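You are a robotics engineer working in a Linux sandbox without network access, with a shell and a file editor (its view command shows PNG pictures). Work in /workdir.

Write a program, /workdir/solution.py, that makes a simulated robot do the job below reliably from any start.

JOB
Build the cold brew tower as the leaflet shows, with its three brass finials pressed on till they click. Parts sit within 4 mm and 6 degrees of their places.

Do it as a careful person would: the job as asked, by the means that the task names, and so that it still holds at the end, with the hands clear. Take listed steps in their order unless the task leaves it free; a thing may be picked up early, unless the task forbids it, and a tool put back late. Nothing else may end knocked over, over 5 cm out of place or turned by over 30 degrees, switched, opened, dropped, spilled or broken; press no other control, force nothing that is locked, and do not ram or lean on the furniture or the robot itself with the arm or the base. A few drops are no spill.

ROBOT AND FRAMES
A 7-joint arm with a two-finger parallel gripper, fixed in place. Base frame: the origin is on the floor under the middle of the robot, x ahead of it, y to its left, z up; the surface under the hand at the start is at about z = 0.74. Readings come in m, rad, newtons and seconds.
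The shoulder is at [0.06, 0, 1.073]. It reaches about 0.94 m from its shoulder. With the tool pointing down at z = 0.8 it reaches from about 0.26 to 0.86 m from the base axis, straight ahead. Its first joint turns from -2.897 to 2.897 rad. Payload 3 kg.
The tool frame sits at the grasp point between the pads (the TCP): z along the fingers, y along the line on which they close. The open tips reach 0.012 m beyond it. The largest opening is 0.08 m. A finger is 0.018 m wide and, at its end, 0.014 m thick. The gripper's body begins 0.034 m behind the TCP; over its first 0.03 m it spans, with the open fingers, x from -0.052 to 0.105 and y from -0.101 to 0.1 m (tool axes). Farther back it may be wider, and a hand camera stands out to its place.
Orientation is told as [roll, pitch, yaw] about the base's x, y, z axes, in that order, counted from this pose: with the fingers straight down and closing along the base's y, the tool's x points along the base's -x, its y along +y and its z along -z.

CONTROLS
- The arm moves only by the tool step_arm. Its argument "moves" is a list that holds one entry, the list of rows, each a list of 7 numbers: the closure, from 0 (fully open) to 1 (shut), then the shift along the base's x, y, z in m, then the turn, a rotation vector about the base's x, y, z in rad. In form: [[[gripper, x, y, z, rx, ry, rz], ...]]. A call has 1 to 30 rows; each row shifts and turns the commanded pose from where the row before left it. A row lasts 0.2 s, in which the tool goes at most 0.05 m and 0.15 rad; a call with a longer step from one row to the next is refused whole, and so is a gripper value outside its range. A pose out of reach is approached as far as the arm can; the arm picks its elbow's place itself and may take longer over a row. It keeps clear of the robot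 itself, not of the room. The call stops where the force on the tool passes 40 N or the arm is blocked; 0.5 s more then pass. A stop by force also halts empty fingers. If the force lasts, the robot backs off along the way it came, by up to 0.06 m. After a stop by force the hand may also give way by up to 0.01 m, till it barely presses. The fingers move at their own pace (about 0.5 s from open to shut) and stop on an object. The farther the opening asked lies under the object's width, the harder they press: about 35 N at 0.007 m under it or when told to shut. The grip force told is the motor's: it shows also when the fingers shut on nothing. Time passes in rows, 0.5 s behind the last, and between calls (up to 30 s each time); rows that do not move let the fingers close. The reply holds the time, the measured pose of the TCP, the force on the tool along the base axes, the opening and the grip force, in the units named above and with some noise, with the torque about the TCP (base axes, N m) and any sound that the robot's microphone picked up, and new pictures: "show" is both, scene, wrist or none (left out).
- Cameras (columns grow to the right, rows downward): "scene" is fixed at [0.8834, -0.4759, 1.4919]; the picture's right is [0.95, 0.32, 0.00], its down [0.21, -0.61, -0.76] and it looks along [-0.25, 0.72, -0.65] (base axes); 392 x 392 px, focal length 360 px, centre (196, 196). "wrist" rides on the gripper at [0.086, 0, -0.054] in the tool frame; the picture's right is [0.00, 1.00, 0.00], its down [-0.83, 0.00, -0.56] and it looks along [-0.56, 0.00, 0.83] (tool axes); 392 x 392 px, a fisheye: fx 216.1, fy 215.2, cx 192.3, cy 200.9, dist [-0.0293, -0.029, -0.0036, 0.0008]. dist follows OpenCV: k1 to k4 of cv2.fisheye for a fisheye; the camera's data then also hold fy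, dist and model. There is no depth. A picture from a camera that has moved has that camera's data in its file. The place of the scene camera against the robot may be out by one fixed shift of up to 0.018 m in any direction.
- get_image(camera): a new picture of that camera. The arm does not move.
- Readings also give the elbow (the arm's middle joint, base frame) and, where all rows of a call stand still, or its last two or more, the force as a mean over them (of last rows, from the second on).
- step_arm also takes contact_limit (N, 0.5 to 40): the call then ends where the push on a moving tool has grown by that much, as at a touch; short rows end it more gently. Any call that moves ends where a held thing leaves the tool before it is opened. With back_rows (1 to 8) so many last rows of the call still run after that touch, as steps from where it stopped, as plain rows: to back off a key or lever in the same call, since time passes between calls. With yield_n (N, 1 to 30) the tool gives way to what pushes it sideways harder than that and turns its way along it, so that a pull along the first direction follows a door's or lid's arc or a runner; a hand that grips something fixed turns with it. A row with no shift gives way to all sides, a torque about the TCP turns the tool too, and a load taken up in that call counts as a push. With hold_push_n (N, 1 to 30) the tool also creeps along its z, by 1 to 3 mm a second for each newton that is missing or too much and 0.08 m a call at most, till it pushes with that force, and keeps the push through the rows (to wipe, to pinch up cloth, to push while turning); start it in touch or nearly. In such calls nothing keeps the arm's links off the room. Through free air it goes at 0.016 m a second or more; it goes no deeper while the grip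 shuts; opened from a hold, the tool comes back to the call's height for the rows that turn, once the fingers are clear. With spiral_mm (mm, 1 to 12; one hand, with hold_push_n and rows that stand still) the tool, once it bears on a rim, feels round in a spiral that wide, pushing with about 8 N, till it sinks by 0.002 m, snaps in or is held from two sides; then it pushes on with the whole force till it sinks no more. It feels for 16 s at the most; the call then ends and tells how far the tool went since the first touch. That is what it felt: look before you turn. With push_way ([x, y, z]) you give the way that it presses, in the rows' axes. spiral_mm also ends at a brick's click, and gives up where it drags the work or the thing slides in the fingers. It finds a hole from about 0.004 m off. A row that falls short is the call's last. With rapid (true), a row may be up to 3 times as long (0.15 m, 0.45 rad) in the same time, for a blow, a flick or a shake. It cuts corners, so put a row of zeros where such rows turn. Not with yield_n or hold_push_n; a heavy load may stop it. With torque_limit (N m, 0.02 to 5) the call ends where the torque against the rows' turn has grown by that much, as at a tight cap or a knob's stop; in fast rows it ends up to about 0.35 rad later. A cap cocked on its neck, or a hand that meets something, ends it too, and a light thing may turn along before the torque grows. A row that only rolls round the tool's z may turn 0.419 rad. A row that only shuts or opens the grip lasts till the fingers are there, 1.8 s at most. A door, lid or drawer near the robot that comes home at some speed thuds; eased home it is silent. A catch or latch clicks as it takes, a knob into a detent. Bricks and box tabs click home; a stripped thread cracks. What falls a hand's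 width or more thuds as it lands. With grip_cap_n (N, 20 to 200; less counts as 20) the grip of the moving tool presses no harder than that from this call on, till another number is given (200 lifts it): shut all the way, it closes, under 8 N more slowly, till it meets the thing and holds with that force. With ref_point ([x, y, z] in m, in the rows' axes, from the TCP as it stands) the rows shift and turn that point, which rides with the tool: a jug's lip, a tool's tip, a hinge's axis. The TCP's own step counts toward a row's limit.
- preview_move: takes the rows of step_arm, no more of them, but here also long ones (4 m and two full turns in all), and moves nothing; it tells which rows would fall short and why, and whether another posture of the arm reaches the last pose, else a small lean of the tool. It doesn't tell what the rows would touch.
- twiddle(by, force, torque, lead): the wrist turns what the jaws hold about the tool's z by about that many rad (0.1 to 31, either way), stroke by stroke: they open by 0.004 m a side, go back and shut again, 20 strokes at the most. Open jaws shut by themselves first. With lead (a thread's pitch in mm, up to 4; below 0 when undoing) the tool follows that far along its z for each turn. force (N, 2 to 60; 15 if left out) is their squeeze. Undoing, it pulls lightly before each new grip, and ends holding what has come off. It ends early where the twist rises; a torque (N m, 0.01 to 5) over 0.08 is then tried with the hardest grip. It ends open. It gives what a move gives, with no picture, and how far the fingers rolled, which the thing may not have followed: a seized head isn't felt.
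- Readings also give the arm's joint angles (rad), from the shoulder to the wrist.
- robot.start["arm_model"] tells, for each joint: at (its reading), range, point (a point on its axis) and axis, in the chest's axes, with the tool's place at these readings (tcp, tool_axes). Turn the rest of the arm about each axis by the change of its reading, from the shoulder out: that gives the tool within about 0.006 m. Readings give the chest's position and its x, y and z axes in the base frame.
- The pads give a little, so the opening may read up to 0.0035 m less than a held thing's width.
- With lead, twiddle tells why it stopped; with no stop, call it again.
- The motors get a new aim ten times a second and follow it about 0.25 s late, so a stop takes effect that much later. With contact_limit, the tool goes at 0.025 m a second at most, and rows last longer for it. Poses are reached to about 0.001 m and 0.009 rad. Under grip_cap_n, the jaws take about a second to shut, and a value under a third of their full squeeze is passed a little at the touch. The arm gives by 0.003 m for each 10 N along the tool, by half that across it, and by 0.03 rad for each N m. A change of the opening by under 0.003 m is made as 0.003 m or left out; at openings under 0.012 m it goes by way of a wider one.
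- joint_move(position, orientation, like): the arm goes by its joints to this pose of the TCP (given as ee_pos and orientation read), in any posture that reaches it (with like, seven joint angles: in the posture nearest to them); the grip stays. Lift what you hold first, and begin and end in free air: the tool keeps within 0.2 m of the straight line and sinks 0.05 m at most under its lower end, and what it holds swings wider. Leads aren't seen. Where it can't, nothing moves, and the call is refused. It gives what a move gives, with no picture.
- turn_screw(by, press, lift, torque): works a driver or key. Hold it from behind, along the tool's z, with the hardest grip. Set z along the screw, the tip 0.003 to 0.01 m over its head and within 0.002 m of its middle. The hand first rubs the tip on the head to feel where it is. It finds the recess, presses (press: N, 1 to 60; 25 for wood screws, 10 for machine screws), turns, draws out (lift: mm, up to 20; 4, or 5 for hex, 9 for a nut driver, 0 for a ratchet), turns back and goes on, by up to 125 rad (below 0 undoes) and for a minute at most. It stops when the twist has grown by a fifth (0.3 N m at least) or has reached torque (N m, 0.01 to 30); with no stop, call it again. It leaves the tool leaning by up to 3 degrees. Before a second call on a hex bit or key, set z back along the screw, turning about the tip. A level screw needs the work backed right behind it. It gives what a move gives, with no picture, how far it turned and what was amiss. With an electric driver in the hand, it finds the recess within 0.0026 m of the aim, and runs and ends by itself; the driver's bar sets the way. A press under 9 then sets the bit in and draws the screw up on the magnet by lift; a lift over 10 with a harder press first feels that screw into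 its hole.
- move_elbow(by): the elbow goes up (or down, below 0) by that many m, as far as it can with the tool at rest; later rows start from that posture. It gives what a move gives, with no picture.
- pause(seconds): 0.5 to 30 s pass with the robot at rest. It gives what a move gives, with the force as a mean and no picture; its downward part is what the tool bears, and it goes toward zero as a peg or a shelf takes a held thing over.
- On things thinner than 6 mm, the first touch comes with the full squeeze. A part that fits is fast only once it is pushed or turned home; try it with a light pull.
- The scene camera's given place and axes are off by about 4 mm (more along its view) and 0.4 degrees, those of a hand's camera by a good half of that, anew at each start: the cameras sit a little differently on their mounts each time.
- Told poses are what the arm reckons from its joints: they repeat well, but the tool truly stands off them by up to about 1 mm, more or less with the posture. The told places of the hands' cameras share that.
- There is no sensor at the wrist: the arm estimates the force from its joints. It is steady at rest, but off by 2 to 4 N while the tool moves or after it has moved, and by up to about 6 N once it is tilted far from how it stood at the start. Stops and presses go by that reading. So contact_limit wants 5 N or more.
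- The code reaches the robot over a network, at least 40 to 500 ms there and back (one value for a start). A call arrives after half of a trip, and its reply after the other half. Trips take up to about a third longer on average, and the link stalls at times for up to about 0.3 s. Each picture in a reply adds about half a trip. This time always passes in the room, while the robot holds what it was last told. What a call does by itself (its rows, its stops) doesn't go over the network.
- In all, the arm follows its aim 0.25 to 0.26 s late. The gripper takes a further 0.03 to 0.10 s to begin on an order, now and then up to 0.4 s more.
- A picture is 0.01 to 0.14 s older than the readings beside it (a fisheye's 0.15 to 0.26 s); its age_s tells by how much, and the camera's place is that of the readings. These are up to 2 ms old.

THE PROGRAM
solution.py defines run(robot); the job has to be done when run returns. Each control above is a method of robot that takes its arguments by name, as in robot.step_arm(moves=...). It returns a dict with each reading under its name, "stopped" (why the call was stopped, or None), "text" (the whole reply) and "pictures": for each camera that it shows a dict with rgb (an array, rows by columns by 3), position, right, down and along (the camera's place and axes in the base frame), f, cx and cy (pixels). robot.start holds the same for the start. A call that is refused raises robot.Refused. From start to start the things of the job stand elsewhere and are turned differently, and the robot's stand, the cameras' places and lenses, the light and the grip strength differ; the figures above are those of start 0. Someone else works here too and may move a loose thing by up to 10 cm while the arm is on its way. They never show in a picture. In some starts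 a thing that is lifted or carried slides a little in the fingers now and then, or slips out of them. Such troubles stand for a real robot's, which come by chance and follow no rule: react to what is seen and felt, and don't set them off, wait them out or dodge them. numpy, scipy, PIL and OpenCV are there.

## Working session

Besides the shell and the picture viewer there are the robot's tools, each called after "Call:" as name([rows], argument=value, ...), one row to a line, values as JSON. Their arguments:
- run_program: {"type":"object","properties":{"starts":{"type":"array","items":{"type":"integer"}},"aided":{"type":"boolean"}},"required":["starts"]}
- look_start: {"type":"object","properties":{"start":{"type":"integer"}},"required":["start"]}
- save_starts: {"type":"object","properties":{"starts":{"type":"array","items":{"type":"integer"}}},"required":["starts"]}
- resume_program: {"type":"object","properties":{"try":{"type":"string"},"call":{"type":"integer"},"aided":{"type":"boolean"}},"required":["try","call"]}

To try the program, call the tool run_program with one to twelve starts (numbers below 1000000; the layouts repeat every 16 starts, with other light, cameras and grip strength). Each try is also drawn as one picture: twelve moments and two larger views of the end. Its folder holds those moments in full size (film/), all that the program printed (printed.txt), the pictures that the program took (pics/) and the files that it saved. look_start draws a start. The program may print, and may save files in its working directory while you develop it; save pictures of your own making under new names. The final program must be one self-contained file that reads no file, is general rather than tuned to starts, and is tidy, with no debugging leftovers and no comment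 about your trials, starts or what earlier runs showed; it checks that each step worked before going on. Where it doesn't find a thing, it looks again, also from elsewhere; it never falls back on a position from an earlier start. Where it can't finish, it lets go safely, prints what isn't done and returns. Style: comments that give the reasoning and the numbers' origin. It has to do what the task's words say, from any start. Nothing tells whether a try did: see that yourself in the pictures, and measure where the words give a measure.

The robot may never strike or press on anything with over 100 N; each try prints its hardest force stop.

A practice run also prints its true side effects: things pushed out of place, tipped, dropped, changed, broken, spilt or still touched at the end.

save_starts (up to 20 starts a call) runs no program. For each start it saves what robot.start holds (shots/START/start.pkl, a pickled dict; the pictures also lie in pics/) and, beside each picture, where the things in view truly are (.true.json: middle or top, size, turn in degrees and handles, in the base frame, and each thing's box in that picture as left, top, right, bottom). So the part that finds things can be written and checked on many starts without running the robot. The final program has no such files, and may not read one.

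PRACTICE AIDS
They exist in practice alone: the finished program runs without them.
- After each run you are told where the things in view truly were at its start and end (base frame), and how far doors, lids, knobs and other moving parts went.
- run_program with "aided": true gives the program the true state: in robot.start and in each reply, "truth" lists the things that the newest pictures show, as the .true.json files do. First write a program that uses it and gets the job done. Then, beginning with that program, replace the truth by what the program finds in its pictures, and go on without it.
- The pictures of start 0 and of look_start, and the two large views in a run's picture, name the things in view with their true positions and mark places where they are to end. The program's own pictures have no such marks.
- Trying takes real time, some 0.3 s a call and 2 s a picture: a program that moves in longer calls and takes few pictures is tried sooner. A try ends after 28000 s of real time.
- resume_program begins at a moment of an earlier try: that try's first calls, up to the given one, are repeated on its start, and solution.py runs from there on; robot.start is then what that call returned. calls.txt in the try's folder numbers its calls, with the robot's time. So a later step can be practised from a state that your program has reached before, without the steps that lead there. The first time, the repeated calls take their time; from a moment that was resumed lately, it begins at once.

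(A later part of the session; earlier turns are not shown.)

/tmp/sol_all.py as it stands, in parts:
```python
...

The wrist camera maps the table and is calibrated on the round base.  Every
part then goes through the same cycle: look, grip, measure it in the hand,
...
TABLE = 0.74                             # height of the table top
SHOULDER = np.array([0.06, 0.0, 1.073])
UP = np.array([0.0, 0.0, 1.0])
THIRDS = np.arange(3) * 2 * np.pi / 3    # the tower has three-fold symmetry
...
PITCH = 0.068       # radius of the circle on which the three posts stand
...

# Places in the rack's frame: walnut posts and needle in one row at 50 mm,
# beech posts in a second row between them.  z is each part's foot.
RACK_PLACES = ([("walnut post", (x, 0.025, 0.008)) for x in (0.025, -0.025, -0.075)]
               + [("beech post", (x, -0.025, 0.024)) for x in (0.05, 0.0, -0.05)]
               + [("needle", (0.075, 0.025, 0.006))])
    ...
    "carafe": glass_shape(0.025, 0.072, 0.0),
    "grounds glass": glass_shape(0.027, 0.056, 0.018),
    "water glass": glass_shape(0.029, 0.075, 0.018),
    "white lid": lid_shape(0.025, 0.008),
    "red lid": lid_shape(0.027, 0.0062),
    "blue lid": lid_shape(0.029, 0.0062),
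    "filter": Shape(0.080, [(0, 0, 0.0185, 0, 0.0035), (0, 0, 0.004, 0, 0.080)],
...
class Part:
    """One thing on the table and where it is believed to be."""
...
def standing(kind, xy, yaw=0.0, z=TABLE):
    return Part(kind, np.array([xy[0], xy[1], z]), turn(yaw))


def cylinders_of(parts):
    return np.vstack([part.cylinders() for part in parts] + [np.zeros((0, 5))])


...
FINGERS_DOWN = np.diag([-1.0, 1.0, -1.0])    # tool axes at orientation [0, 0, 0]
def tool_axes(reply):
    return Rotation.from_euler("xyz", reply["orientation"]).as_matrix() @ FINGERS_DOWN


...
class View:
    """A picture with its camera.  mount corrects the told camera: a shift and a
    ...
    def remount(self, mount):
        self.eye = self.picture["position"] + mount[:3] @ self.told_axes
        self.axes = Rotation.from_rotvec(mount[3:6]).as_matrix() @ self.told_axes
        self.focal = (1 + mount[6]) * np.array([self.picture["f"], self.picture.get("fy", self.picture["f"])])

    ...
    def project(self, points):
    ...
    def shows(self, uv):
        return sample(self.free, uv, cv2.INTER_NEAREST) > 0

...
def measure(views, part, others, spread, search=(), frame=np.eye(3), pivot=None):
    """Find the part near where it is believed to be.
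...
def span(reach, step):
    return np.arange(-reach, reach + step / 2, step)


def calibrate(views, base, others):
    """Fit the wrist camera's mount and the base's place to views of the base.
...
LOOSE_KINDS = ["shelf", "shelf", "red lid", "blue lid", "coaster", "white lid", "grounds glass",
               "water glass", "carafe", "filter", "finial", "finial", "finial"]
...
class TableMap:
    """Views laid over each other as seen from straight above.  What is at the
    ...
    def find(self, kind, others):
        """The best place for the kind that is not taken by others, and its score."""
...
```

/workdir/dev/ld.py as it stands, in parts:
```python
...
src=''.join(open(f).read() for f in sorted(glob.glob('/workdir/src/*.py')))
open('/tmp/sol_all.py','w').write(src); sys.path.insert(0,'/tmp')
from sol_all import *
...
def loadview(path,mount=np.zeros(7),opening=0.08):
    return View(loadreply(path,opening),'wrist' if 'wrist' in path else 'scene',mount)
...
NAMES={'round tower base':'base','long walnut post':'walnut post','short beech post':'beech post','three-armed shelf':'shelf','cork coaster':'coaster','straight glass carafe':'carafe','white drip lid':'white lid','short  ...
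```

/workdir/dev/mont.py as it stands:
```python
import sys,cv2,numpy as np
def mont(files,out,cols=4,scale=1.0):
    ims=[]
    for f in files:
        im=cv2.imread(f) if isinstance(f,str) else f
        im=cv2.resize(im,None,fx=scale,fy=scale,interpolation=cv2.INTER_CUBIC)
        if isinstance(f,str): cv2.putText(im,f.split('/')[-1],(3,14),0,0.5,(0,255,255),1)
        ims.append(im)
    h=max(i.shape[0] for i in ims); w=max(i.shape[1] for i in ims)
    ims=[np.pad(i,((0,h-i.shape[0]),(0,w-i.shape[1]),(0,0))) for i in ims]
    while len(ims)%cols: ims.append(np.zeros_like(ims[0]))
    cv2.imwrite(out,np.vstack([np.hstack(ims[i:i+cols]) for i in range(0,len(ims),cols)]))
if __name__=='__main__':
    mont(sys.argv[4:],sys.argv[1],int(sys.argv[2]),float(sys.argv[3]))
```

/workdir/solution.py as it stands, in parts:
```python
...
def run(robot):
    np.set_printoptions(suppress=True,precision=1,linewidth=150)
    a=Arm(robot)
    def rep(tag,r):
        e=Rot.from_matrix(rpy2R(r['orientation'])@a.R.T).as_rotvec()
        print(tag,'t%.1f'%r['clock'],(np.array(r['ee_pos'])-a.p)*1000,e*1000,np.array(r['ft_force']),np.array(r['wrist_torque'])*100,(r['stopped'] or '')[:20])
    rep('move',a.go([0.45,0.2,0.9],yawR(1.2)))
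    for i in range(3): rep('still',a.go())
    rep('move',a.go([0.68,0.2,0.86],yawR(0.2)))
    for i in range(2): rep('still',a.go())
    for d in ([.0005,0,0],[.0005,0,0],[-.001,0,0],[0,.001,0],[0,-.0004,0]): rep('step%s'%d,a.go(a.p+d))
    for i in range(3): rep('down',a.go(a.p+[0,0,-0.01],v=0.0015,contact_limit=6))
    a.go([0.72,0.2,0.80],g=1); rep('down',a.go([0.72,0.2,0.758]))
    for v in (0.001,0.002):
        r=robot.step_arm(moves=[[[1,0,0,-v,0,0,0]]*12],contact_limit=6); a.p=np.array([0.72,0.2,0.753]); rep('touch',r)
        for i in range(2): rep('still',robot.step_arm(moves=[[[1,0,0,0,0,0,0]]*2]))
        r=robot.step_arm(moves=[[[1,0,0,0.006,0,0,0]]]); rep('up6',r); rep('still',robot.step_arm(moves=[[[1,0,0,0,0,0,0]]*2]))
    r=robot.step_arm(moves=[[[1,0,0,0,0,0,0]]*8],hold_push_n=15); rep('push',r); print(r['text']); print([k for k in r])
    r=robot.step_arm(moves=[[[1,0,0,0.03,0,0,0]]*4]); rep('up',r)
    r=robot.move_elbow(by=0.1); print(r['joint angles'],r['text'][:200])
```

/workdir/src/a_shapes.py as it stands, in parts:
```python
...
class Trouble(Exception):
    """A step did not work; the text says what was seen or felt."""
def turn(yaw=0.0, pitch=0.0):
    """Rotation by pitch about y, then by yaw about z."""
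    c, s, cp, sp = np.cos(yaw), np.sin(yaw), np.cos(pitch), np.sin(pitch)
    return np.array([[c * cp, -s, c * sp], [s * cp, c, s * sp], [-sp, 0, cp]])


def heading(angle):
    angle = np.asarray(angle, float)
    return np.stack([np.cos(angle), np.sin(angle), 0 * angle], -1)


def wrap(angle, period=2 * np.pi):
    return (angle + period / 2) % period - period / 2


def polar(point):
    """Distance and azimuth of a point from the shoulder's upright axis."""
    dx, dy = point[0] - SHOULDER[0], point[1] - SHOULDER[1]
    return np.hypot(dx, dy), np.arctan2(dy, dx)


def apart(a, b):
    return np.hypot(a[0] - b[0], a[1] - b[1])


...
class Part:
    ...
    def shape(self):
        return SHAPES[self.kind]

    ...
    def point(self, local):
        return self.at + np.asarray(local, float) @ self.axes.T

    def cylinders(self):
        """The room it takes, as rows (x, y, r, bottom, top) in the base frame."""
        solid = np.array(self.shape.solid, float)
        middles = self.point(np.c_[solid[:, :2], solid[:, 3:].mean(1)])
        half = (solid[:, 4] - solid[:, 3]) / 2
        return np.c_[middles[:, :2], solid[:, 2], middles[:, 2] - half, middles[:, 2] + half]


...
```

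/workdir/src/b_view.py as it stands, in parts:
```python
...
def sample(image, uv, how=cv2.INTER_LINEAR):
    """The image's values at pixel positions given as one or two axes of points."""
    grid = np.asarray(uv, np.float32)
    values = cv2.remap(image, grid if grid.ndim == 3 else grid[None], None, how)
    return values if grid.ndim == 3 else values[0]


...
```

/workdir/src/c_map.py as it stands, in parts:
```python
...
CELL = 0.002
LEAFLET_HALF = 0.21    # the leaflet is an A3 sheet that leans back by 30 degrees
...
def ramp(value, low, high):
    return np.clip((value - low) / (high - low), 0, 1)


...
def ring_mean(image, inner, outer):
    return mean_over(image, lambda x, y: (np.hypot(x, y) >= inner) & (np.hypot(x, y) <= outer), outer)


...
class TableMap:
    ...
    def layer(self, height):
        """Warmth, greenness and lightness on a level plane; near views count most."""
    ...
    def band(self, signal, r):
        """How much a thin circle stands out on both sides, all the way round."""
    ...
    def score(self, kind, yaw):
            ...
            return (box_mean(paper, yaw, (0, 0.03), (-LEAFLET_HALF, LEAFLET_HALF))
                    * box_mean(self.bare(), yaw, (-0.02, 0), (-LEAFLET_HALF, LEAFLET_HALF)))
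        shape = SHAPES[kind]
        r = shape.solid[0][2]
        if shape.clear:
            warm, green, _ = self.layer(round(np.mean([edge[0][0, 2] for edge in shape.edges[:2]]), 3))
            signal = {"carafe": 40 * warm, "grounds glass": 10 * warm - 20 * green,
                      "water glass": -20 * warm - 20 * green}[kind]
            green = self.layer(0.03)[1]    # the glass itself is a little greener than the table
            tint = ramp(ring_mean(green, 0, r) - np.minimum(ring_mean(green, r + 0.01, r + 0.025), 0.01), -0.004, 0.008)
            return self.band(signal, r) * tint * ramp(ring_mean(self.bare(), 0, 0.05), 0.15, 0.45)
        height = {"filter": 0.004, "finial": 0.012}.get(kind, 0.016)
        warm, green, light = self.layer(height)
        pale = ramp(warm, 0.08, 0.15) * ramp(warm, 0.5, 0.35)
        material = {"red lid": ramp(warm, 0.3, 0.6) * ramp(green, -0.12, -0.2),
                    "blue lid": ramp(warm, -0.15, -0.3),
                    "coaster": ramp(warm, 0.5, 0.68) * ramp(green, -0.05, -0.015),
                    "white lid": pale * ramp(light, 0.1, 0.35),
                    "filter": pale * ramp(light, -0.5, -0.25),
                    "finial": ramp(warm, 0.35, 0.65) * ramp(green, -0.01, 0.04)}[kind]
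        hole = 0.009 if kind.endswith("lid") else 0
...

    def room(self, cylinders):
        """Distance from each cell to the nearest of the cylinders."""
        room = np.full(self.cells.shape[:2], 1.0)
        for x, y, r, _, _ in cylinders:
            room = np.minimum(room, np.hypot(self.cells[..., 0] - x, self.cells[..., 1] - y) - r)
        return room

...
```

```bash
cd /workdir; python3 - <<'E'
s=open('src/c_map.py').read()
old=s[s.index("            green = self.layer(0.03)[1]"):s.index("        height = {\"filter\"")]
s=s.replace(old,'''            green = self.layer(0.03)[1]    # the glass itself is a little greener than the table
            tint = ramp(ring_mean(green, 0, r) - np.minimum(ring_mean(green, r + 0.01, r + 0.025), 0.01), -0.004, 0.012)
            return (self.band(signal, r) * (0.2 + 0.8 * tint if kind == "carafe" else 1)
                    * ramp(ring_mean(self.bare(), 0, 0.05), 0.15, 0.45))
''')
s=s.replace('''    def room(self, cylinders):''','''    def inland(self):
        """Distance from each cell to the table's edge; negative off the table."""
        bare = cv2.morphologyEx((self.bare() > 0.5).astype(np.uint8), cv2.MORPH_OPEN, np.ones((9, 9), np.uint8))
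        patches = cv2.findContours(bare, cv2.RETR_EXTERNAL, cv2.CHAIN_APPROX_SIMPLE)[0]
        top = np.zeros_like(bare)
        cv2.fillConvexPoly(top, cv2.convexHull(max(patches, key=cv2.contourArea)), 1)
        return CELL * (cv2.distanceTransform(top, cv2.DIST_L2, 5) - cv2.distanceTransform(1 - top, cv2.DIST_L2, 5))

    def room(self, cylinders):''')
open('src/c_map.py','w').write(s)
E
cat > src/d_room.py <<'E'

# --------------------------------------------------------------------------
# Where the hand may go: reach, clearance, grips and routes.
# --------------------------------------------------------------------------

CAMERA_AHEAD = 0.086        # the wrist camera stands out this far along the tool's x
WRIST_REACH = 0.70          # shoulder to wrist; the links add up to 0.719
TWISTS = (-1.85, 3.4)       # tool yaw less azimuth that the last joint allows, 0.2 to spare
AMPLE = 0.012               # clearance beyond which a grip gets no better
TIGHT = 0.003               # least clearance that is accepted


@dataclass
class Pose:
    """A pose of the tool.  At twist 0 the camera is on the robot's side of the
    fingers; a positive pitch raises the camera and tips the fingers toward it.
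    The tool never rolls, so the pads stay flat on upright sides."""
    tcp: np.ndarray
    yaw: float
    pitch: float = 0.0

    @property
    def axes(self):
        return turn(self.yaw, self.pitch) @ FINGERS_DOWN

    @property
    def twist(self):
        """Counted within the last joint's travel, so it is unambiguous."""
        middle = np.mean(TWISTS)
        return middle + wrap(self.yaw - polar(self.tcp)[1] - middle)

    def moved(self, shift):
        return replace(self, tcp=self.tcp + shift)

    def at_height(self, z):
        return self.moved((z - self.tcp[2]) * UP)

    def wrist(self):
        """The wrist lies 0.207 behind the TCP and 0.088 toward the robot."""
        fingers, outward = self.axes[:, 2], heading(polar(self.tcp)[1])
        aside = outward - fingers * (outward @ fingers)
        return self.tcp - 0.207 * fingers - 0.088 * aside / np.linalg.norm(aside)

    def overreach(self):
        return np.linalg.norm(self.wrist() - SHOULDER) - WRIST_REACH

    def possible(self):
        near = polar(self.wrist())[0] < 0.17    # the hand would meet the robot's own column
        return self.overreach() <= 0 and not near and TWISTS[0] <= self.twist <= TWISTS[1]

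    def within_reach(self):
        pose = self
        while pose.overreach() > 0 and polar(pose.tcp)[0] > 0.3:
            pose = pose.moved(-heading(polar(pose.tcp)[1]) * (pose.overreach() + 0.001))
        return pose


def facing(tcp, twist, pitch=0.0):
    return Pose(np.array(tcp, float), polar(tcp)[1] + twist, pitch)


def box_points(x, y, z, step=0.007):
    """Points on the faces of a box, as balls of no size."""
    axes = [np.linspace(*limits, int(np.ceil(abs(limits[1] - limits[0]) / step)) + 1) for limits in (x, y, z)]
    grid = np.stack(np.meshgrid(*axes, [0.0], indexing="ij"), -1)[:, :, :, 0]
    skin = np.ones(grid.shape[:3], bool)
    skin[1:-1, 1:-1, 1:-1] = False
    return grid[skin]


# The hand in tool axes as balls (x, y, z, r), from the data sheet and from
# scene pictures: body, its thicker top, a box at the back, the camera with its
# stalk, then the arm's last link and the handle on it.
HAND = np.vstack([box_points((-0.021, 0.021), (-0.101, 0.101), (-0.035, -0.065), 0.009),
                  box_points((-0.028, 0.028), (-0.101, 0.101), (-0.08, -0.115), 0.014),
                  box_points((-0.053, -0.028), (-0.016, 0.016), (-0.048, -0.09), 0.009),
                  box_points((0.07, 0.112), (-0.016, 0.016), (-0.048, -0.09), 0.009),
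                  [[0.045, 0, -0.1, 0.018], [0.07, 0, -0.095, 0.018], [0, 0, -0.15, 0.048],
                   [0, -0.06, -0.14, 0.036], [0, 0, -0.21, 0.06]]])
FINGER = np.vstack([box_points((-0.010, 0.010), (0, 0.015), (0.0127, -0.008), 0.005),
                    box_points((-0.011, 0.011), (0.002, 0.022), (-0.014, -0.019), 0.006),
                    box_points((-0.011, 0.011), (0.002, 0.027), (-0.025, -0.035), 0.006)])


def hand_balls(opening, held=None):
    """The hand with its fingers, and with the part that it holds (in tool axes)."""
    finger = FINGER + [0, opening / 2, 0, 0]
    balls = [HAND, finger, finger * [1, -1, 1, 1]]
    for x, y, r, bottom, top in held.shape.solid if held else ():
        for z in np.linspace(bottom, top, 2 + int((top - bottom) / 0.015)):
            points = held.point(heading(np.arange(10) * np.pi / 5) * r + [x, y, z])
            balls.append(np.c_[points, np.zeros(len(points))])
    return np.vstack(balls)


def forearm_balls(pose):
    """Wrist to elbow, with the elbow up; the links are 0.327 and 0.393 long."""
    wrist = pose.wrist()
    reach = wrist - SHOULDER
    length = min(np.linalg.norm(reach), 0.719)
    way = reach / np.linalg.norm(reach)
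    along = (length ** 2 + 0.327 ** 2 - 0.393 ** 2) / (2 * length)
    rise = UP - way * way[2]
    elbow = SHOULDER + along * way + np.sqrt(max(0.327 ** 2 - along ** 2, 0)) * rise / np.linalg.norm(rise)
    centres = wrist + np.linspace(0, 1, 10)[:, None] * (elbow - wrist)
    return np.c_[centres, np.full(len(centres), 0.075)]


class Room:
    """The fixed surroundings: the leaflet, and the wall behind the table."""

    def __init__(self, table_map, leaflet):
        self.cells, self.inland, self.leaflet = table_map.cells, table_map.inland(), leaflet

    def from_edge(self, points):
        cell = (points[..., :2] - self.cells[0, 0, :2]) / CELL
        return sample(self.inland, np.clip(cell, 0, len(self.inland) - 1))

    def from_leaflet(self, points):
        if self.leaflet is None:
            return np.ones(points.shape[:-1])
        inward, aside, up = np.moveaxis((points - self.leaflet.at) @ self.leaflet.axes, -1, 0)
        # A sheet that rises at 60 degrees to 0.26; its ends are known less well.
        return np.max([0.5 * up - 0.866 * inward - 0.003, np.abs(aside) - LEAFLET_HALF - 0.015, up - 0.27], 0)

    def clearance(self, pose, balls, cylinders):
        """Least distance from hand and forearm to the cylinders and the room."""
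        balls = np.vstack([np.c_[balls[:, :3] @ pose.axes.T + pose.tcp, balls[:, 3]], forearm_balls(pose)])
        points, radii = balls[:, :3], balls[:, 3]
        least = min((self.from_leaflet(points) - radii).min(), points[:len(HAND), 2].min() - TABLE)
        far = np.hypot(*(points - SHOULDER)[:, :2].T) > 0.9    # only there can the table end at a wall
        if far.any():
            least = min(least, (self.from_edge(points[far]) - radii[far]).min())
        low = points[:, 2] - radii < cylinders[:, 4].max(initial=0) + 0.05
        if low.any():
            points, radii = points[low].astype(np.float32), radii[low]
            corner = np.abs(cylinders[:, :2] - pose.tcp[:2]).max(1) - cylinders[:, 2]
            x, y, r, bottom, top = cylinders[(corner < 0.22) | (cylinders[:, 4] > TABLE + 0.1)].T[:, :, None].astype(np.float32)
            out = np.hypot(points[:, 0] - x, points[:, 1] - y) - r
            over = np.maximum(points[:, 2] - top, bottom - points[:, 2])
            gaps = np.hypot(np.maximum(out, 0), np.maximum(over, 0)) + np.minimum(np.maximum(out, over), 0)
            least = (gaps - radii).min(initial=least)
        return least

    def shaft(self, pose, rise, balls, cylinders):
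        """Least clearance on the way straight up from a pose."""
        if not pose.possible() or not pose.moved(rise * UP).possible():
            return -1.0
        least = 1.0
        for lift in np.linspace(0, rise, 2 + int(rise / 0.02)):
            least = min(least, self.clearance(pose.moved(lift * UP), balls, cylinders))
            if least < 0:
                break
        return least

    def route(self, start, goal, balls, cylinders):
        """Legs of poses from start to goal: up, across and down, as low as is
        safe, and bowed toward the robot if the tower is in the way."""
        ends = [(pose, min(self.clearance(pose, balls, cylinders), 0.02)) for pose in (start, goal)]

        def spare(pose):
            # 25 mm are wanted in passing; near the ends, what the ends allow.
            wanted = min([0.025] + [gap - 0.002 + 0.3 * (apart(pose.tcp, end.tcp) + 0.1 * abs(wrap(pose.yaw - end.yaw)))
                                    for end, gap in ends])
            return self.clearance(pose, balls, cylinders) - wanted

        lowest, best = max(start.tcp[2], goal.tcp[2]), (-np.inf, None)
        options = [(height, bow) for height in np.arange(lowest, max(lowest, 1.25) + 0.01, 0.025) for bow in (0, 0.12, 0.3)]
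        for height, bow in sorted(options, key=lambda option: option[0] + 0.6 * option[1]):
            high = start.at_height(height), goal.at_height(height)
            legs = [sweep(start, high[0]), sweep(*high, bow), sweep(high[1], goal)]
            worst = np.inf
            for pose in (pose for leg in legs for pose in leg):
                worst = min(worst, spare(pose))
                if worst < best[0]:
                    break
            if worst >= 0:
                return legs
            best = max(best, (worst, legs), key=lambda b: b[0])
        if best[0] < -0.012:
            raise Trouble("no clear way for the hand")
        return best[1]


def sweep(start, goal, bow=0.0):
    """Poses round the shoulder from start to goal, 2.5 cm or 0.1 rad apart."""
    first, last = (np.array([*polar(pose.tcp), pose.tcp[2], pose.twist, pose.pitch]) for pose in (start, goal))
    change = np.abs(last - first)
    length = np.linalg.norm(change[:3] * [1, max(first[0], last[0]), 1]) + 2 * bow
    count = int(np.ceil(max(length / 0.025, (change[1] + change[3] + change[4]) / 0.1) - 1e-6))
    poses = []
    for share in np.arange(1, count + 1) / max(count, 1):
        r, azimuth, z, twist, pitch = first + share * (last - first)
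        r = max(r - bow * np.sin(np.pi * share), min(r, 0.36))
        poses.append(Pose(heading(azimuth) * r + [*SHOULDER[:2], z], azimuth + twist, pitch).within_reach())
    return poses


@dataclass
class Grip:
    """How the tool stands to an upright part.  arm is, for a shelf, the angle of
    the gripped arm from the tool's yaw; round parts are taken at their middle."""
    kind: str
    pitch: float
    arm: float = 0.0

    @property
    def opening(self):
        return SHAPES[self.kind].width + 0.010    # 5 mm a side to come down with

    def pose(self, at, yaw):
        # The fingertips end 0.0127 beyond the TCP and are 0.018 wide; the
        # middle of the pads is 0.003 beyond it.
        dip = 0.0127 * np.cos(self.pitch) + 0.009 * abs(np.sin(self.pitch))
        tcp = at + (SHAPES[self.kind].tips + dip) * UP + 0.003 * np.sin(self.pitch) * heading(yaw)
        if self.kind == "shelf":
            tcp = tcp + 0.053 * heading(yaw + self.arm)    # between the ring and the arm's hole
        return Pose(tcp, yaw, self.pitch)

    def yaws(self, part):
        if self.kind == "shelf":
            return part.yaw + THIRDS - self.arm
        return polar(part.at)[1] + np.arange(-10, 20) * np.pi / 18


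def in_tool(part, tcp, axes):
    return replace(part, at=(part.at - tcp) @ axes, axes=axes.T @ part.axes)


def in_room(held, tcp, axes):
    return replace(held, at=tcp + axes @ held.at, axes=axes @ held.axes)

E
```

```text
(no output)
```

```bash
cd /workdir; python3 - <<'E'
s=open('src/d_room.py').read()
s=s.replace('''    the gripped arm from the tool's yaw; round parts are taken at their middle."""
    kind: str
    pitch: float
    arm: float = 0.0
''','''    the gripped arm from the tool's yaw; round parts are taken at their middle,
    or with the TCP a little behind it."""
    kind: str
    pitch: float
    arm: float = 0.0
    behind: float = 0.0
''').replace("+ 0.003 * np.sin(self.pitch) * heading(yaw)","+ (0.003 * np.sin(self.pitch) + self.behind) * heading(yaw)")
open('src/d_room.py','w').write(s)
E
cat > src/e_arm.py <<'E'

# --------------------------------------------------------------------------
# The arm.
# --------------------------------------------------------------------------

FULL_OPENING = 0.08
TOUCH = 7.0    # N; the force reading wanders by up to 4 N while the arm moves


class Arm:
    """Turns poses into rows.  Rows count from the commanded pose, so that is
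    kept here; after a stop it is wherever the tool has come to rest."""

    def __init__(self, robot):
        self.robot = robot
        self.closure = float(np.clip(1 - robot.start["opening"] / FULL_OPENING, 0, 1))
        self.adopt(robot.start)

    def adopt(self, reply):
        self.reply = reply
        self.aim_tcp, self.aim_axes = self.tcp, self.axes

    @property
    def tcp(self):
        return np.array(self.reply["ee_pos"], float)

    @property
    def axes(self):
        return tool_axes(self.reply)

    @property
    def opening(self):
        return self.reply["opening"]

    @property
    def pose(self):
        """The commanded pose."""
        across, fingers = self.aim_axes[:, 1], self.aim_axes[:, 2]
        yaw = np.arctan2(-across[0], across[1])
        return Pose(self.aim_tcp, yaw, np.arctan2(-fingers @ heading(yaw), -fingers[2]))

    def rows_to(self, pose, step):
        shift = pose.tcp - self.aim_tcp
        rotation = Rotation.from_matrix(pose.axes @ self.aim_axes.T).as_rotvec()
        count = int(np.ceil(max(np.linalg.norm(shift) / step, np.linalg.norm(rotation) / 0.12, 1)))
        self.aim_tcp, self.aim_axes = pose.tcp, pose.axes
        return [[self.closure, *shift / count, *rotation / count]] * count

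    def move(self, poses=(), step=0.03, rest=0, show=None, **guard):
        """Go through the poses, then stand for rest rows.  Returns why the move
        was stopped, or None."""
        rows = [row for pose in poses for row in self.rows_to(pose, step)] + [[self.closure] + [0] * 6] * rest
        while rows:
            batch, rows = np.array(rows[:30], float).tolist(), rows[30:]
            extra = {"show": show} if show and not rows else {}
            self.reply = self.robot.step_arm(moves=[batch], **extra, **guard)
            DEV.call(self, batch, guard)  #dev
            short = not rows and np.linalg.norm(self.tcp - self.aim_tcp) > 0.008
            if self.reply["stopped"] or short or "hold_push_n" in guard:
                self.adopt(self.reply)
            if self.reply["stopped"] or short:
                return self.reply["stopped"] or "the arm fell short"
        return None

    def jaws(self, opening, **options):
        self.closure = float(np.clip(1 - opening / FULL_OPENING, 0, 1))
        return self.move(rest=3, **options)

    def straighten(self):
        """The elbow drifts sideways as the wrist turns, which costs reach."""
        if abs(self.reply["joint angles"][2]) > 0.35:
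            pose = self.pose
            self.adopt(self.robot.move_elbow(by=0.15))
            DEV.note("elbow", self.reply["joint angles"])  #dev
            self.move([pose])

E
cat > src/f_job.py <<'E'

# --------------------------------------------------------------------------
# The leaflet.
# --------------------------------------------------------------------------

@dataclass
class Step:
    name: str
    kind: str
    hosts: tuple        # the parts that it sits on
    spot: tuple         # where its foot goes, in a host's frame
    depth: float        # how far it travels from the first possible touch to its seat
    caged: bool = False  # the hand has to reach down between the walnut posts

    def seat(self, tower):
        points = np.array([tower[name].point(self.spot) for name in self.hosts])
        middle, yaw = points.mean(0), tower["base"].yaw
        if len(points) == 3:
            yaw += np.mean(wrap(np.arctan2(*(points - middle)[:, 1::-1].T) - yaw, THIRDS[1]))
        return Part(self.kind, middle, turn(yaw), built=True)


def leaflet_steps():
    walnut, beech = (tuple(f"{wood} post {n}" for n in (1, 2, 3)) for wood in ("walnut", "beech"))
    return [*(Step(name, "walnut post", ("base",), (*way[:2] * PITCH, 0.010), 0.016)
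              for name, way in zip(walnut, heading(THIRDS))),
            Step("coaster", "coaster", ("base",), (0, 0, 0.022), 0.004, caged=True),
            Step("carafe", "carafe", ("coaster",), (0, 0, 0.012), 0.004, caged=True),
            Step("white lid", "white lid", ("carafe",), (0, 0, 0.066), 0.006, caged=True),
            Step("lower shelf", "shelf", walnut, (0, 0, 0.138), 0.024),
            Step("grounds glass", "grounds glass", ("lower shelf",), (0, 0, -0.006), 0.018),
            Step("filter", "filter", ("grounds glass",), (0, 0, 0.003), 0.053),
            Step("red lid", "red lid", ("grounds glass",), (0, 0, 0.050), 0.052),
            *(Step(name, "beech post", (under,), (0, 0, 0.150), 0.012) for name, under in zip(beech, walnut)),
            Step("upper shelf", "shelf", beech, (0, 0, 0.098), 0.024),
            *(Step(f"finial {n}", "finial", (under,), (0, 0, 0.110), 0.012) for n, under in enumerate(beech, 1)),
            Step("water glass", "water glass", ("upper shelf",), (0, 0, -0.006), 0.018),
            Step("needle", "needle", ("water glass",), (0, 0, 0.003), 0.072),
            Step("blue lid", "blue lid", ("water glass",), (0, 0, 0.069), 0.050)]


PITCHES = np.radians([0, 10, -10, 18, -18, 26, -26, 34, -34, 42, -42])
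HOVER = 0.012         # a part is lined up this far over its first possible touch
FOUND = 0.55          # map score from which a find is believed
SEEN = 0.25           # share of an outline that must lie on edges


class Builder:
    def __init__(self, robot):
        self.arm = Arm(robot)
        self.start = robot.start
        self.mount = np.zeros(7)
        self.steps = leaflet_steps()
        self.parts = []      # all that stands on the table or in the tower
        self.tower = {}      # name -> part, for what is built
        self.room = None
        self.held = None     # the part in the hand, in tool axes

    # ---- moving and looking ----

    def besides(self, *parts):
        return [other for other in self.parts if other not in parts]

    def balls(self):
        return hand_balls(max(self.arm.opening, FULL_OPENING * (1 - self.arm.closure)), self.held)

    def held_part(self):
        return in_room(self.held, self.arm.tcp, self.arm.axes)

    def go(self, poses, **options):
        why = self.arm.move(poses, **options)
        if why:
            raise Trouble(why)

    def travel(self, goal, **options):
        """Go to a free pose round whatever is in the way."""
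        legs = self.room.route(self.arm.pose, goal, self.balls(), cylinders_of(self.parts))
        # A repeated pose makes a still row, which keeps the arm from cutting the corner.
        self.go([pose for leg in legs for pose in leg + leg[-1:]] or [goal], **options)

    def look(self, pose=None):
        """A wrist picture; it is up to 0.26 s old, so the arm rests first."""
        if pose is None:
            self.go([], rest=2, show="wrist")
        else:
            self.travel(pose, rest=2, show="wrist")
        return View(self.arm.reply, "wrist", self.mount)

    def outlook(self, pose, over, lowest):
        """A free pose like the given one, but higher and with the camera as
        nearly over the point as may be: from above, an error in height does not
        turn into one in position."""
        balls, cylinders = self.balls(), cylinders_of(self.parts)
        camera = pose.tcp + pose.axes @ [CAMERA_AHEAD, 0, -0.054]
        options = [(share, lift) for share in (1, 0.7, 0.4, 0) for lift in np.arange(0, 0.2, 0.015)]
        for share, lift in sorted(options, key=lambda option: option[1] - 0.12 * option[0]):
            shift = share * (over - camera) * [1, 1, 0] if over is not None else 0
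            found = pose.at_height(lowest + lift).moved(shift)
            if found.possible() and self.room.clearance(found, balls, cylinders) > 0.01:
                return found
        return pose.at_height(lowest + 0.1).within_reach()

    # ---- the survey ----

    def scan(self, stops):
        """Pictures from 0.25 over the table, which is above all loose parts."""
        views = []
        for r, azimuth, twist in stops:
            pose = facing(heading(azimuth) * r + [*SHOULDER[:2], TABLE + 0.25], twist)
            if self.room:
                views.append(self.look(self.outlook(pose, None, pose.tcp[2])))
            else:
                self.go(sweep(self.arm.pose, pose), rest=2, show="wrist")
                views.append(View(self.arm.reply, "wrist", self.mount))
        return views

    def survey(self):
        """Find the base, calibrate the camera on it and map everything else."""
        views = [View(self.start, camera, self.mount) for camera in ("scene", "wrist")]
        base, score = TableMap(views, SHOULDER, 0.9).find("base", [])
        if score < FOUND:
            views = self.scan((0.55, azimuth, 0) for azimuth in np.arange(1.8, -1.9, -0.6))
            base, score = TableMap(views, SHOULDER, 0.9).find("base", [])
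        if score < FOUND:
            raise Trouble("the base is nowhere to be seen")
        fan = polar(base.at)[1] + np.linspace(0.75, -0.75, 5)
        views = self.scan([(0.42, azimuth, 0) for azimuth in fan] + [(0.66, azimuth, 0) for azimuth in fan[::-1]]
                          + [(0.70, azimuth, np.pi) for azimuth in fan])

        def of_base():
            middle = base.point([[0, 0, 0.026]])
            return [view for view in views if apart(view.eye, base.at) < 0.27 and view.shows(view.project(middle))[0]]

        base, _ = TableMap(views, base.at, 0.2).find("base", [])
        nearest = min(of_base(), key=lambda view: apart(view.eye, base.at))
        base, _ = measure([nearest], base, [], (0.01, 0.01, 0.005, 0, 0, 1),
                          [(0, span(0.012, 0.002)), (1, span(0.012, 0.002)), (5, span(np.pi / 3, 0.035))])
        self.mount, base, _ = calibrate(of_base(), base, [])
        for view in views:
            view.remount(self.mount)
        self.map_table(views, base)
        # Close views from four sides pin the mount down at working distance.
        for twist in (np.pi, np.pi / 2, 0, -np.pi / 2):
            pose = facing(base.at, twist)
            views.append(self.look(self.outlook(pose.moved(0.05 * heading(pose.yaw)), None, TABLE + 0.09)))
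        self.mount, base, support = calibrate(of_base(), base, self.parts[1:])
        DEV.note("calibrated", self.mount * 1e3, base.at, base.yaw, support)  #dev
        if support < SEEN:
            raise Trouble("the base's outline does not fit the pictures")
        self.parts[0] = self.tower["base"] = replace(base, built=True)

    def map_table(self, views, base):
        table = TableMap(views, base.at, 0.6)
        leaflet, score = table.find("leaflet", [])
        self.room = Room(table, leaflet if score > 0.4 else None)
        self.parts = [base]
        for kind in ["rack"] + LOOSE_KINDS:
            part, score = table.find(kind, self.parts)
            DEV.note("found", kind, part.at, round(score, 2))  #dev
            self.parts.append(part)
            if kind == "rack":
                self.parts += self.rack_contents(part, views)

    def rack_contents(self, rack, views):
        """The rack's outline fits either way round; its posts tell which."""
        views = sorted(views, key=lambda view: apart(view.eye, rack.at))[:4]
        found, _ = measure(views, rack, [], (0.005, 0.005, 0, 0, 0, 0.05),
                           [(0, span(0.008, 0.002)), (1, span(0.008, 0.002)), (5, span(0.08, 0.02))])
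        rack.at, rack.axes = found.at, found.axes
        best = (-1, [])
        for flip in (1, -1):
            posts = [standing(kind, rack.point(np.multiply(spot, (flip, flip, 1))), z=TABLE + spot[2])
                     for kind, spot in RACK_PLACES]
            support = np.mean([measure(views, post, [rack], (0.001, 0.001, 0, 0, 0, 0))[1] for post in posts])
            DEV.note("rack", flip, support)  #dev
            best = max(best, (support, posts), key=lambda b: b[0])
        return best[1]

    # ---- planning ----

    def loose(self, kind, among=None):
        return [part for part in (self.parts if among is None else among) if part.kind == kind and not part.built]

    @staticmethod
    def lift_for(part):
        """From the grip up to where the fingertips are over the part, and a part
        from the rack is out of its hole."""
        return max(part.shape.height - part.shape.tips + 0.012, 0.034 * (part.at[2] > TABLE + 0.003))

    def best_pose(self, grip, part, cylinders, rise, yaws=None, near=0.0):
        """The tool's pose on the part with the most room, and its merit."""
        balls, best = hand_balls(grip.opening), (-np.inf, None)
        poses = [grip.pose(part.at, yaw) for yaw in (grip.yaws(part) if yaws is None else yaws)]
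        for pose in sorted(poses, key=lambda pose: abs(pose.twist - near)):
            cost = 0.0004 * abs(pose.twist - near)
            if AMPLE - cost <= best[0]:
                break
            room = self.room.shaft(pose, rise, balls, cylinders)
            if room >= TIGHT and min(room, AMPLE) - cost > best[0]:
                best = min(room, AMPLE) - cost, pose
        return best

    def seat_pose(self, grip, seat, cylinders, step, near=0.0):
        if step and step.caged:
            # The hand fits only with its camera in a gap and its back to a post.
            poses = [grip.pose(seat.at, yaw) for yaw in seat.yaw + THIRDS]
            return AMPLE, min((pose for pose in poses if pose.possible()), key=lambda pose: abs(pose.twist - 0.3))
        return self.best_pose(grip, seat, cylinders, (step.depth if step else 0) + HOVER, near=near)

    def plan(self, candidates, among, step=None, seat=None, margin=0.0):
        """The best part, grip and pose to take one of the candidates with, such
        that the same grip also serves at the seat.  None if there is none."""
        best = (-np.inf, None)
        for part in candidates:
            cylinders = cylinders_of(other for other in among if other is not part)
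            cylinders = cylinders + [0, 0, margin, 0, margin]
            if step and step.caged:
                grips = [Grip(part.kind, 0.0, behind=0.004)]
            else:
                grips = [Grip(part.kind, pitch, arm) for pitch in PITCHES
                         for arm in ((0, np.pi) if part.kind == "shelf" else (0,))]
            for grip in grips:
                # Upright grips hold best, and a shelf is best held under the camera.
                cost = 0.008 * abs(grip.pitch) + 0.001 * grip.arm
                if AMPLE - cost <= best[0]:
                    continue
                merit, pose = self.best_pose(grip, part, cylinders, self.lift_for(part))
                if pose and seat:
                    merit = min(merit, self.seat_pose(grip, seat, cylinders, step)[0])
                if merit - cost > best[0]:
                    best = merit - cost, (part, grip, pose)
        return best[1]

    def parking_place(self, part, grip):
        """A spot within easy reach where the part can be set down with this grip
        and taken again upright when the tower stands."""
        cells = self.room.cells[::10, ::10].reshape(-1, 3)
        cylinders = cylinders_of(self.besides(part) + list(self.foreseen_tower().values()))
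        gaps = (np.hypot(*(cells[:, None, :2] - cylinders[:, :2]).T) - cylinders[:, 2:3]).min(0)
        size = np.abs(np.array(part.shape.solid)[:, :3]).sum(1).max()
        room = np.min([gaps, self.room.from_edge(cells) - 0.02, self.room.from_leaflet(cells)], 0) - size
        reach = np.hypot(*(cells - SHOULDER)[:, :2].T)
        merit = np.minimum(room, 0.07) - 0.03 * np.hypot(*(cells - part.at)[:, :2].T)
        usable = np.flatnonzero((room > 0.015) & (reach > 0.38) & (reach < 0.74))
        for index in usable[np.argsort(-merit[usable])][:150]:
            spot = replace(part, at=cells[index])
            for yaw in (np.arange(4) * np.pi / 6 if part.kind == "shelf" else (0.0,)):
                spot.axes = turn(yaw)
                if (self.best_pose(replace(grip, pitch=0.0), spot, cylinders, 0.06)[0] > 0.008
                        and self.best_pose(grip, spot, cylinders_of(self.besides(part)), 0.04)[0] > 0.008):
                    return spot
        raise Trouble(f"no free spot for the {part.kind}")

    def foreseen_tower(self):
        tower = dict(self.tower)
        for step in self.steps:
            if step.name not in tower:
                tower[step.name] = step.seat(tower)
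        return tower

    def in_the_way(self):
        """A loose part that should be moved now: one that could not be taken at
        its turn, because it is too far for an upright grip, behind the tower or
        hemmed in; or else the neighbour that hems it in."""
        tower, among = self.foreseen_tower(), list(self.parts)
        for step in self.steps:
            if step.name in self.tower:
                continue
            candidates = self.loose(step.kind, among)
            plan = self.plan(candidates, among, step, tower[step.name], margin=0.002)
            if plan is None:
                movable = [part for part in among if part.kind in LOOSE_KINDS and not part.built]
                for part in (part for part in candidates if part in movable):
                    if self.plan([part], self.parts):
                        return part
                for part in sorted(movable, key=lambda part: apart(part.at, candidates[0].at))[:5]:
                    rest = [other for other in among if other is not part]
                    if part not in candidates and self.plan([part], self.parts) and self.plan(candidates, rest):
                        return part
            among.remove(plan[0] if plan else candidates[0])
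            among.append(tower[step.name])
        return None

    # ---- taking ----

    def locate(self, part, view):
        """Measure a loose part in a close view; False if it is not there."""
        search = [(0, span(0.007, 0.001)), (1, span(0.007, 0.001))]
        spread = [0.004, 0.004, 0.0004, 0, 0, 0]
        if part.kind == "shelf":
            search, spread[5] = search + [(5, span(0.09, 0.03))], 0.05
        found, support = measure([view], part, self.besides(part), spread, search)
        DEV.fit("locate", view, part, found, support, self.besides(part))  #dev
        if support >= SEEN:
            part.at, part.axes = np.r_[found.at[:2], part.at[2]], found.axes
        return support >= SEEN

    def find_again(self, part, view):
        found, score = TableMap([view], part.at, 0.2).find(part.kind, self.besides(part))
        DEV.note("again", part.kind, found.at, score)  #dev
        if score < FOUND:
            raise Trouble(f"the {part.kind} is not to be found")
        part.at, part.axes = found.at, found.axes

    def take(self, candidates, step=None):
        """Look at one of the candidates, grip it and lift it.  Returns the grip."""
        for _ in range(5):
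            plan = self.plan(candidates, self.parts, step, step and step.seat(self.tower))
            if plan is None:
                raise Trouble(f"no room for a grip on the {candidates[0].kind}")
            part, grip, pose = plan
            DEV.note("plan", part.kind, "r %.2f twist %.2f pitch %.2f" % (polar(part.at)[0], pose.twist, grip.pitch))  #dev
            before, rise = replace(part), self.lift_for(part)
            self.arm.closure = 1 - grip.opening / FULL_OPENING
            slender = part.shape.height > 0.1    # its sides are seen best from the slant
            view = self.look(self.outlook(pose, None if slender else part.at, pose.tcp[2] + rise))
            if not self.locate(part, view):
                self.find_again(part, view)
            elif apart(before.at, part.at) < 0.005:
                break
        else:
            raise Trouble(f"the {part.kind} was never where it was looked for")
        pose = grip.pose(part.at, pose.yaw + wrap(part.yaw - before.yaw))
        self.travel(pose.moved(rise * UP))
        self.go([pose], step=0.005, contact_limit=TOUCH)
        self.servo(np.zeros(3), pose.tcp, 0.0005)
        self.arm.jaws(0.0)
        view = self.look()
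        DEV.note("gripped", part.kind, self.arm.opening, self.arm.reply["finger_force"])  #dev
        if abs(self.arm.opening - part.shape.width + 0.001) > 0.0025:
            self.arm.jaws(grip.opening)
            self.go([pose.moved(rise * UP)], step=0.01)
            raise Trouble(f"the jaws closed to {self.arm.opening:.4f} on the {part.kind}")
        self.parts.remove(part)
        self.held = in_tool(part, self.arm.tcp, self.arm.axes)
        DEV.note("held at", self.held.at * 1e3)  #dev
        self.held.at[1] = 0.0    # the jaws have centred it
        self.first_seen, _ = self.in_hand(view, self.held, (0.002, 0.002, 0.0005, 0, 0.01, 0), "ref")
        self.go([self.arm.pose.moved(rise * UP)], step=0.006)
        return grip

    def in_hand(self, view, held, spread, tag, search=()):
        """The held part as a picture shows it, in tool axes."""
        tcp, axes, level = self.arm.tcp, self.arm.axes, turn(self.arm.pose.yaw)
        found, support = measure([view], in_room(held, tcp, axes), self.parts, spread, search, level, tcp)
        DEV.fit(tag, view, in_room(held, tcp, axes), found, support, self.parts, level)  #dev
        return in_tool(found, tcp, axes), support

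    # ---- placing ----

    def servo(self, point, goal, within=0.00025):
        """Bring a point of the tool over the goal, by the readings: the arm stops
        up to 0.8 mm from where it is sent."""
        for _ in range(3):
            miss = (goal - self.arm.tcp - self.arm.axes @ point) * [1, 1, 0]
            if np.linalg.norm(miss) < within:
                break
            self.go([self.arm.pose.moved(miss)], rest=1)

    def pose_for(self, seat, yaw):
        """The tool's pose that holds the part upright on the seat."""
        axis = FINGERS_DOWN @ self.held.axes[:, 2]
        pose = Pose(np.zeros(3), yaw, -np.arctan2(axis[0], axis[2]))
        if self.held.kind == "shelf":
            pose.yaw += wrap(seat.yaw - in_room(self.held, pose.tcp, pose.axes).yaw, THIRDS[1])
        return pose.moved(seat.at - pose.axes @ self.held.at)

    def measure_hosts(self, step, views, tag):
        for name in step.hosts:
            host = self.tower[name]
            spread = (0.003, 0.003, 0.0004, 0, 0, 0.02 * (host.kind in ("base", "shelf")))
            others = self.besides(host) + [self.held_part()] * (self.held is not None and tag != "aim0")
            found, support = measure(views, host, others, spread, [(0, span(0.003, 0.001)), (1, span(0.003, 0.001))])
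            DEV.fit(tag, views[-1], host, found, support, others, turn(self.arm.pose.yaw))  #dev
            if support >= SEEN and tag == "aim":
                host.at, host.axes = np.r_[found.at[:2], host.at[2]], found.axes

    def put(self, grip, seat, step=None):
        """Set the held part on its seat, let go and look at it."""
        depth = step.depth if step else 0.0
        _, pose = self.seat_pose(grip, seat, cylinders_of(self.parts), step, self.arm.pose.twist if not step else 0.0)
        if pose is None:
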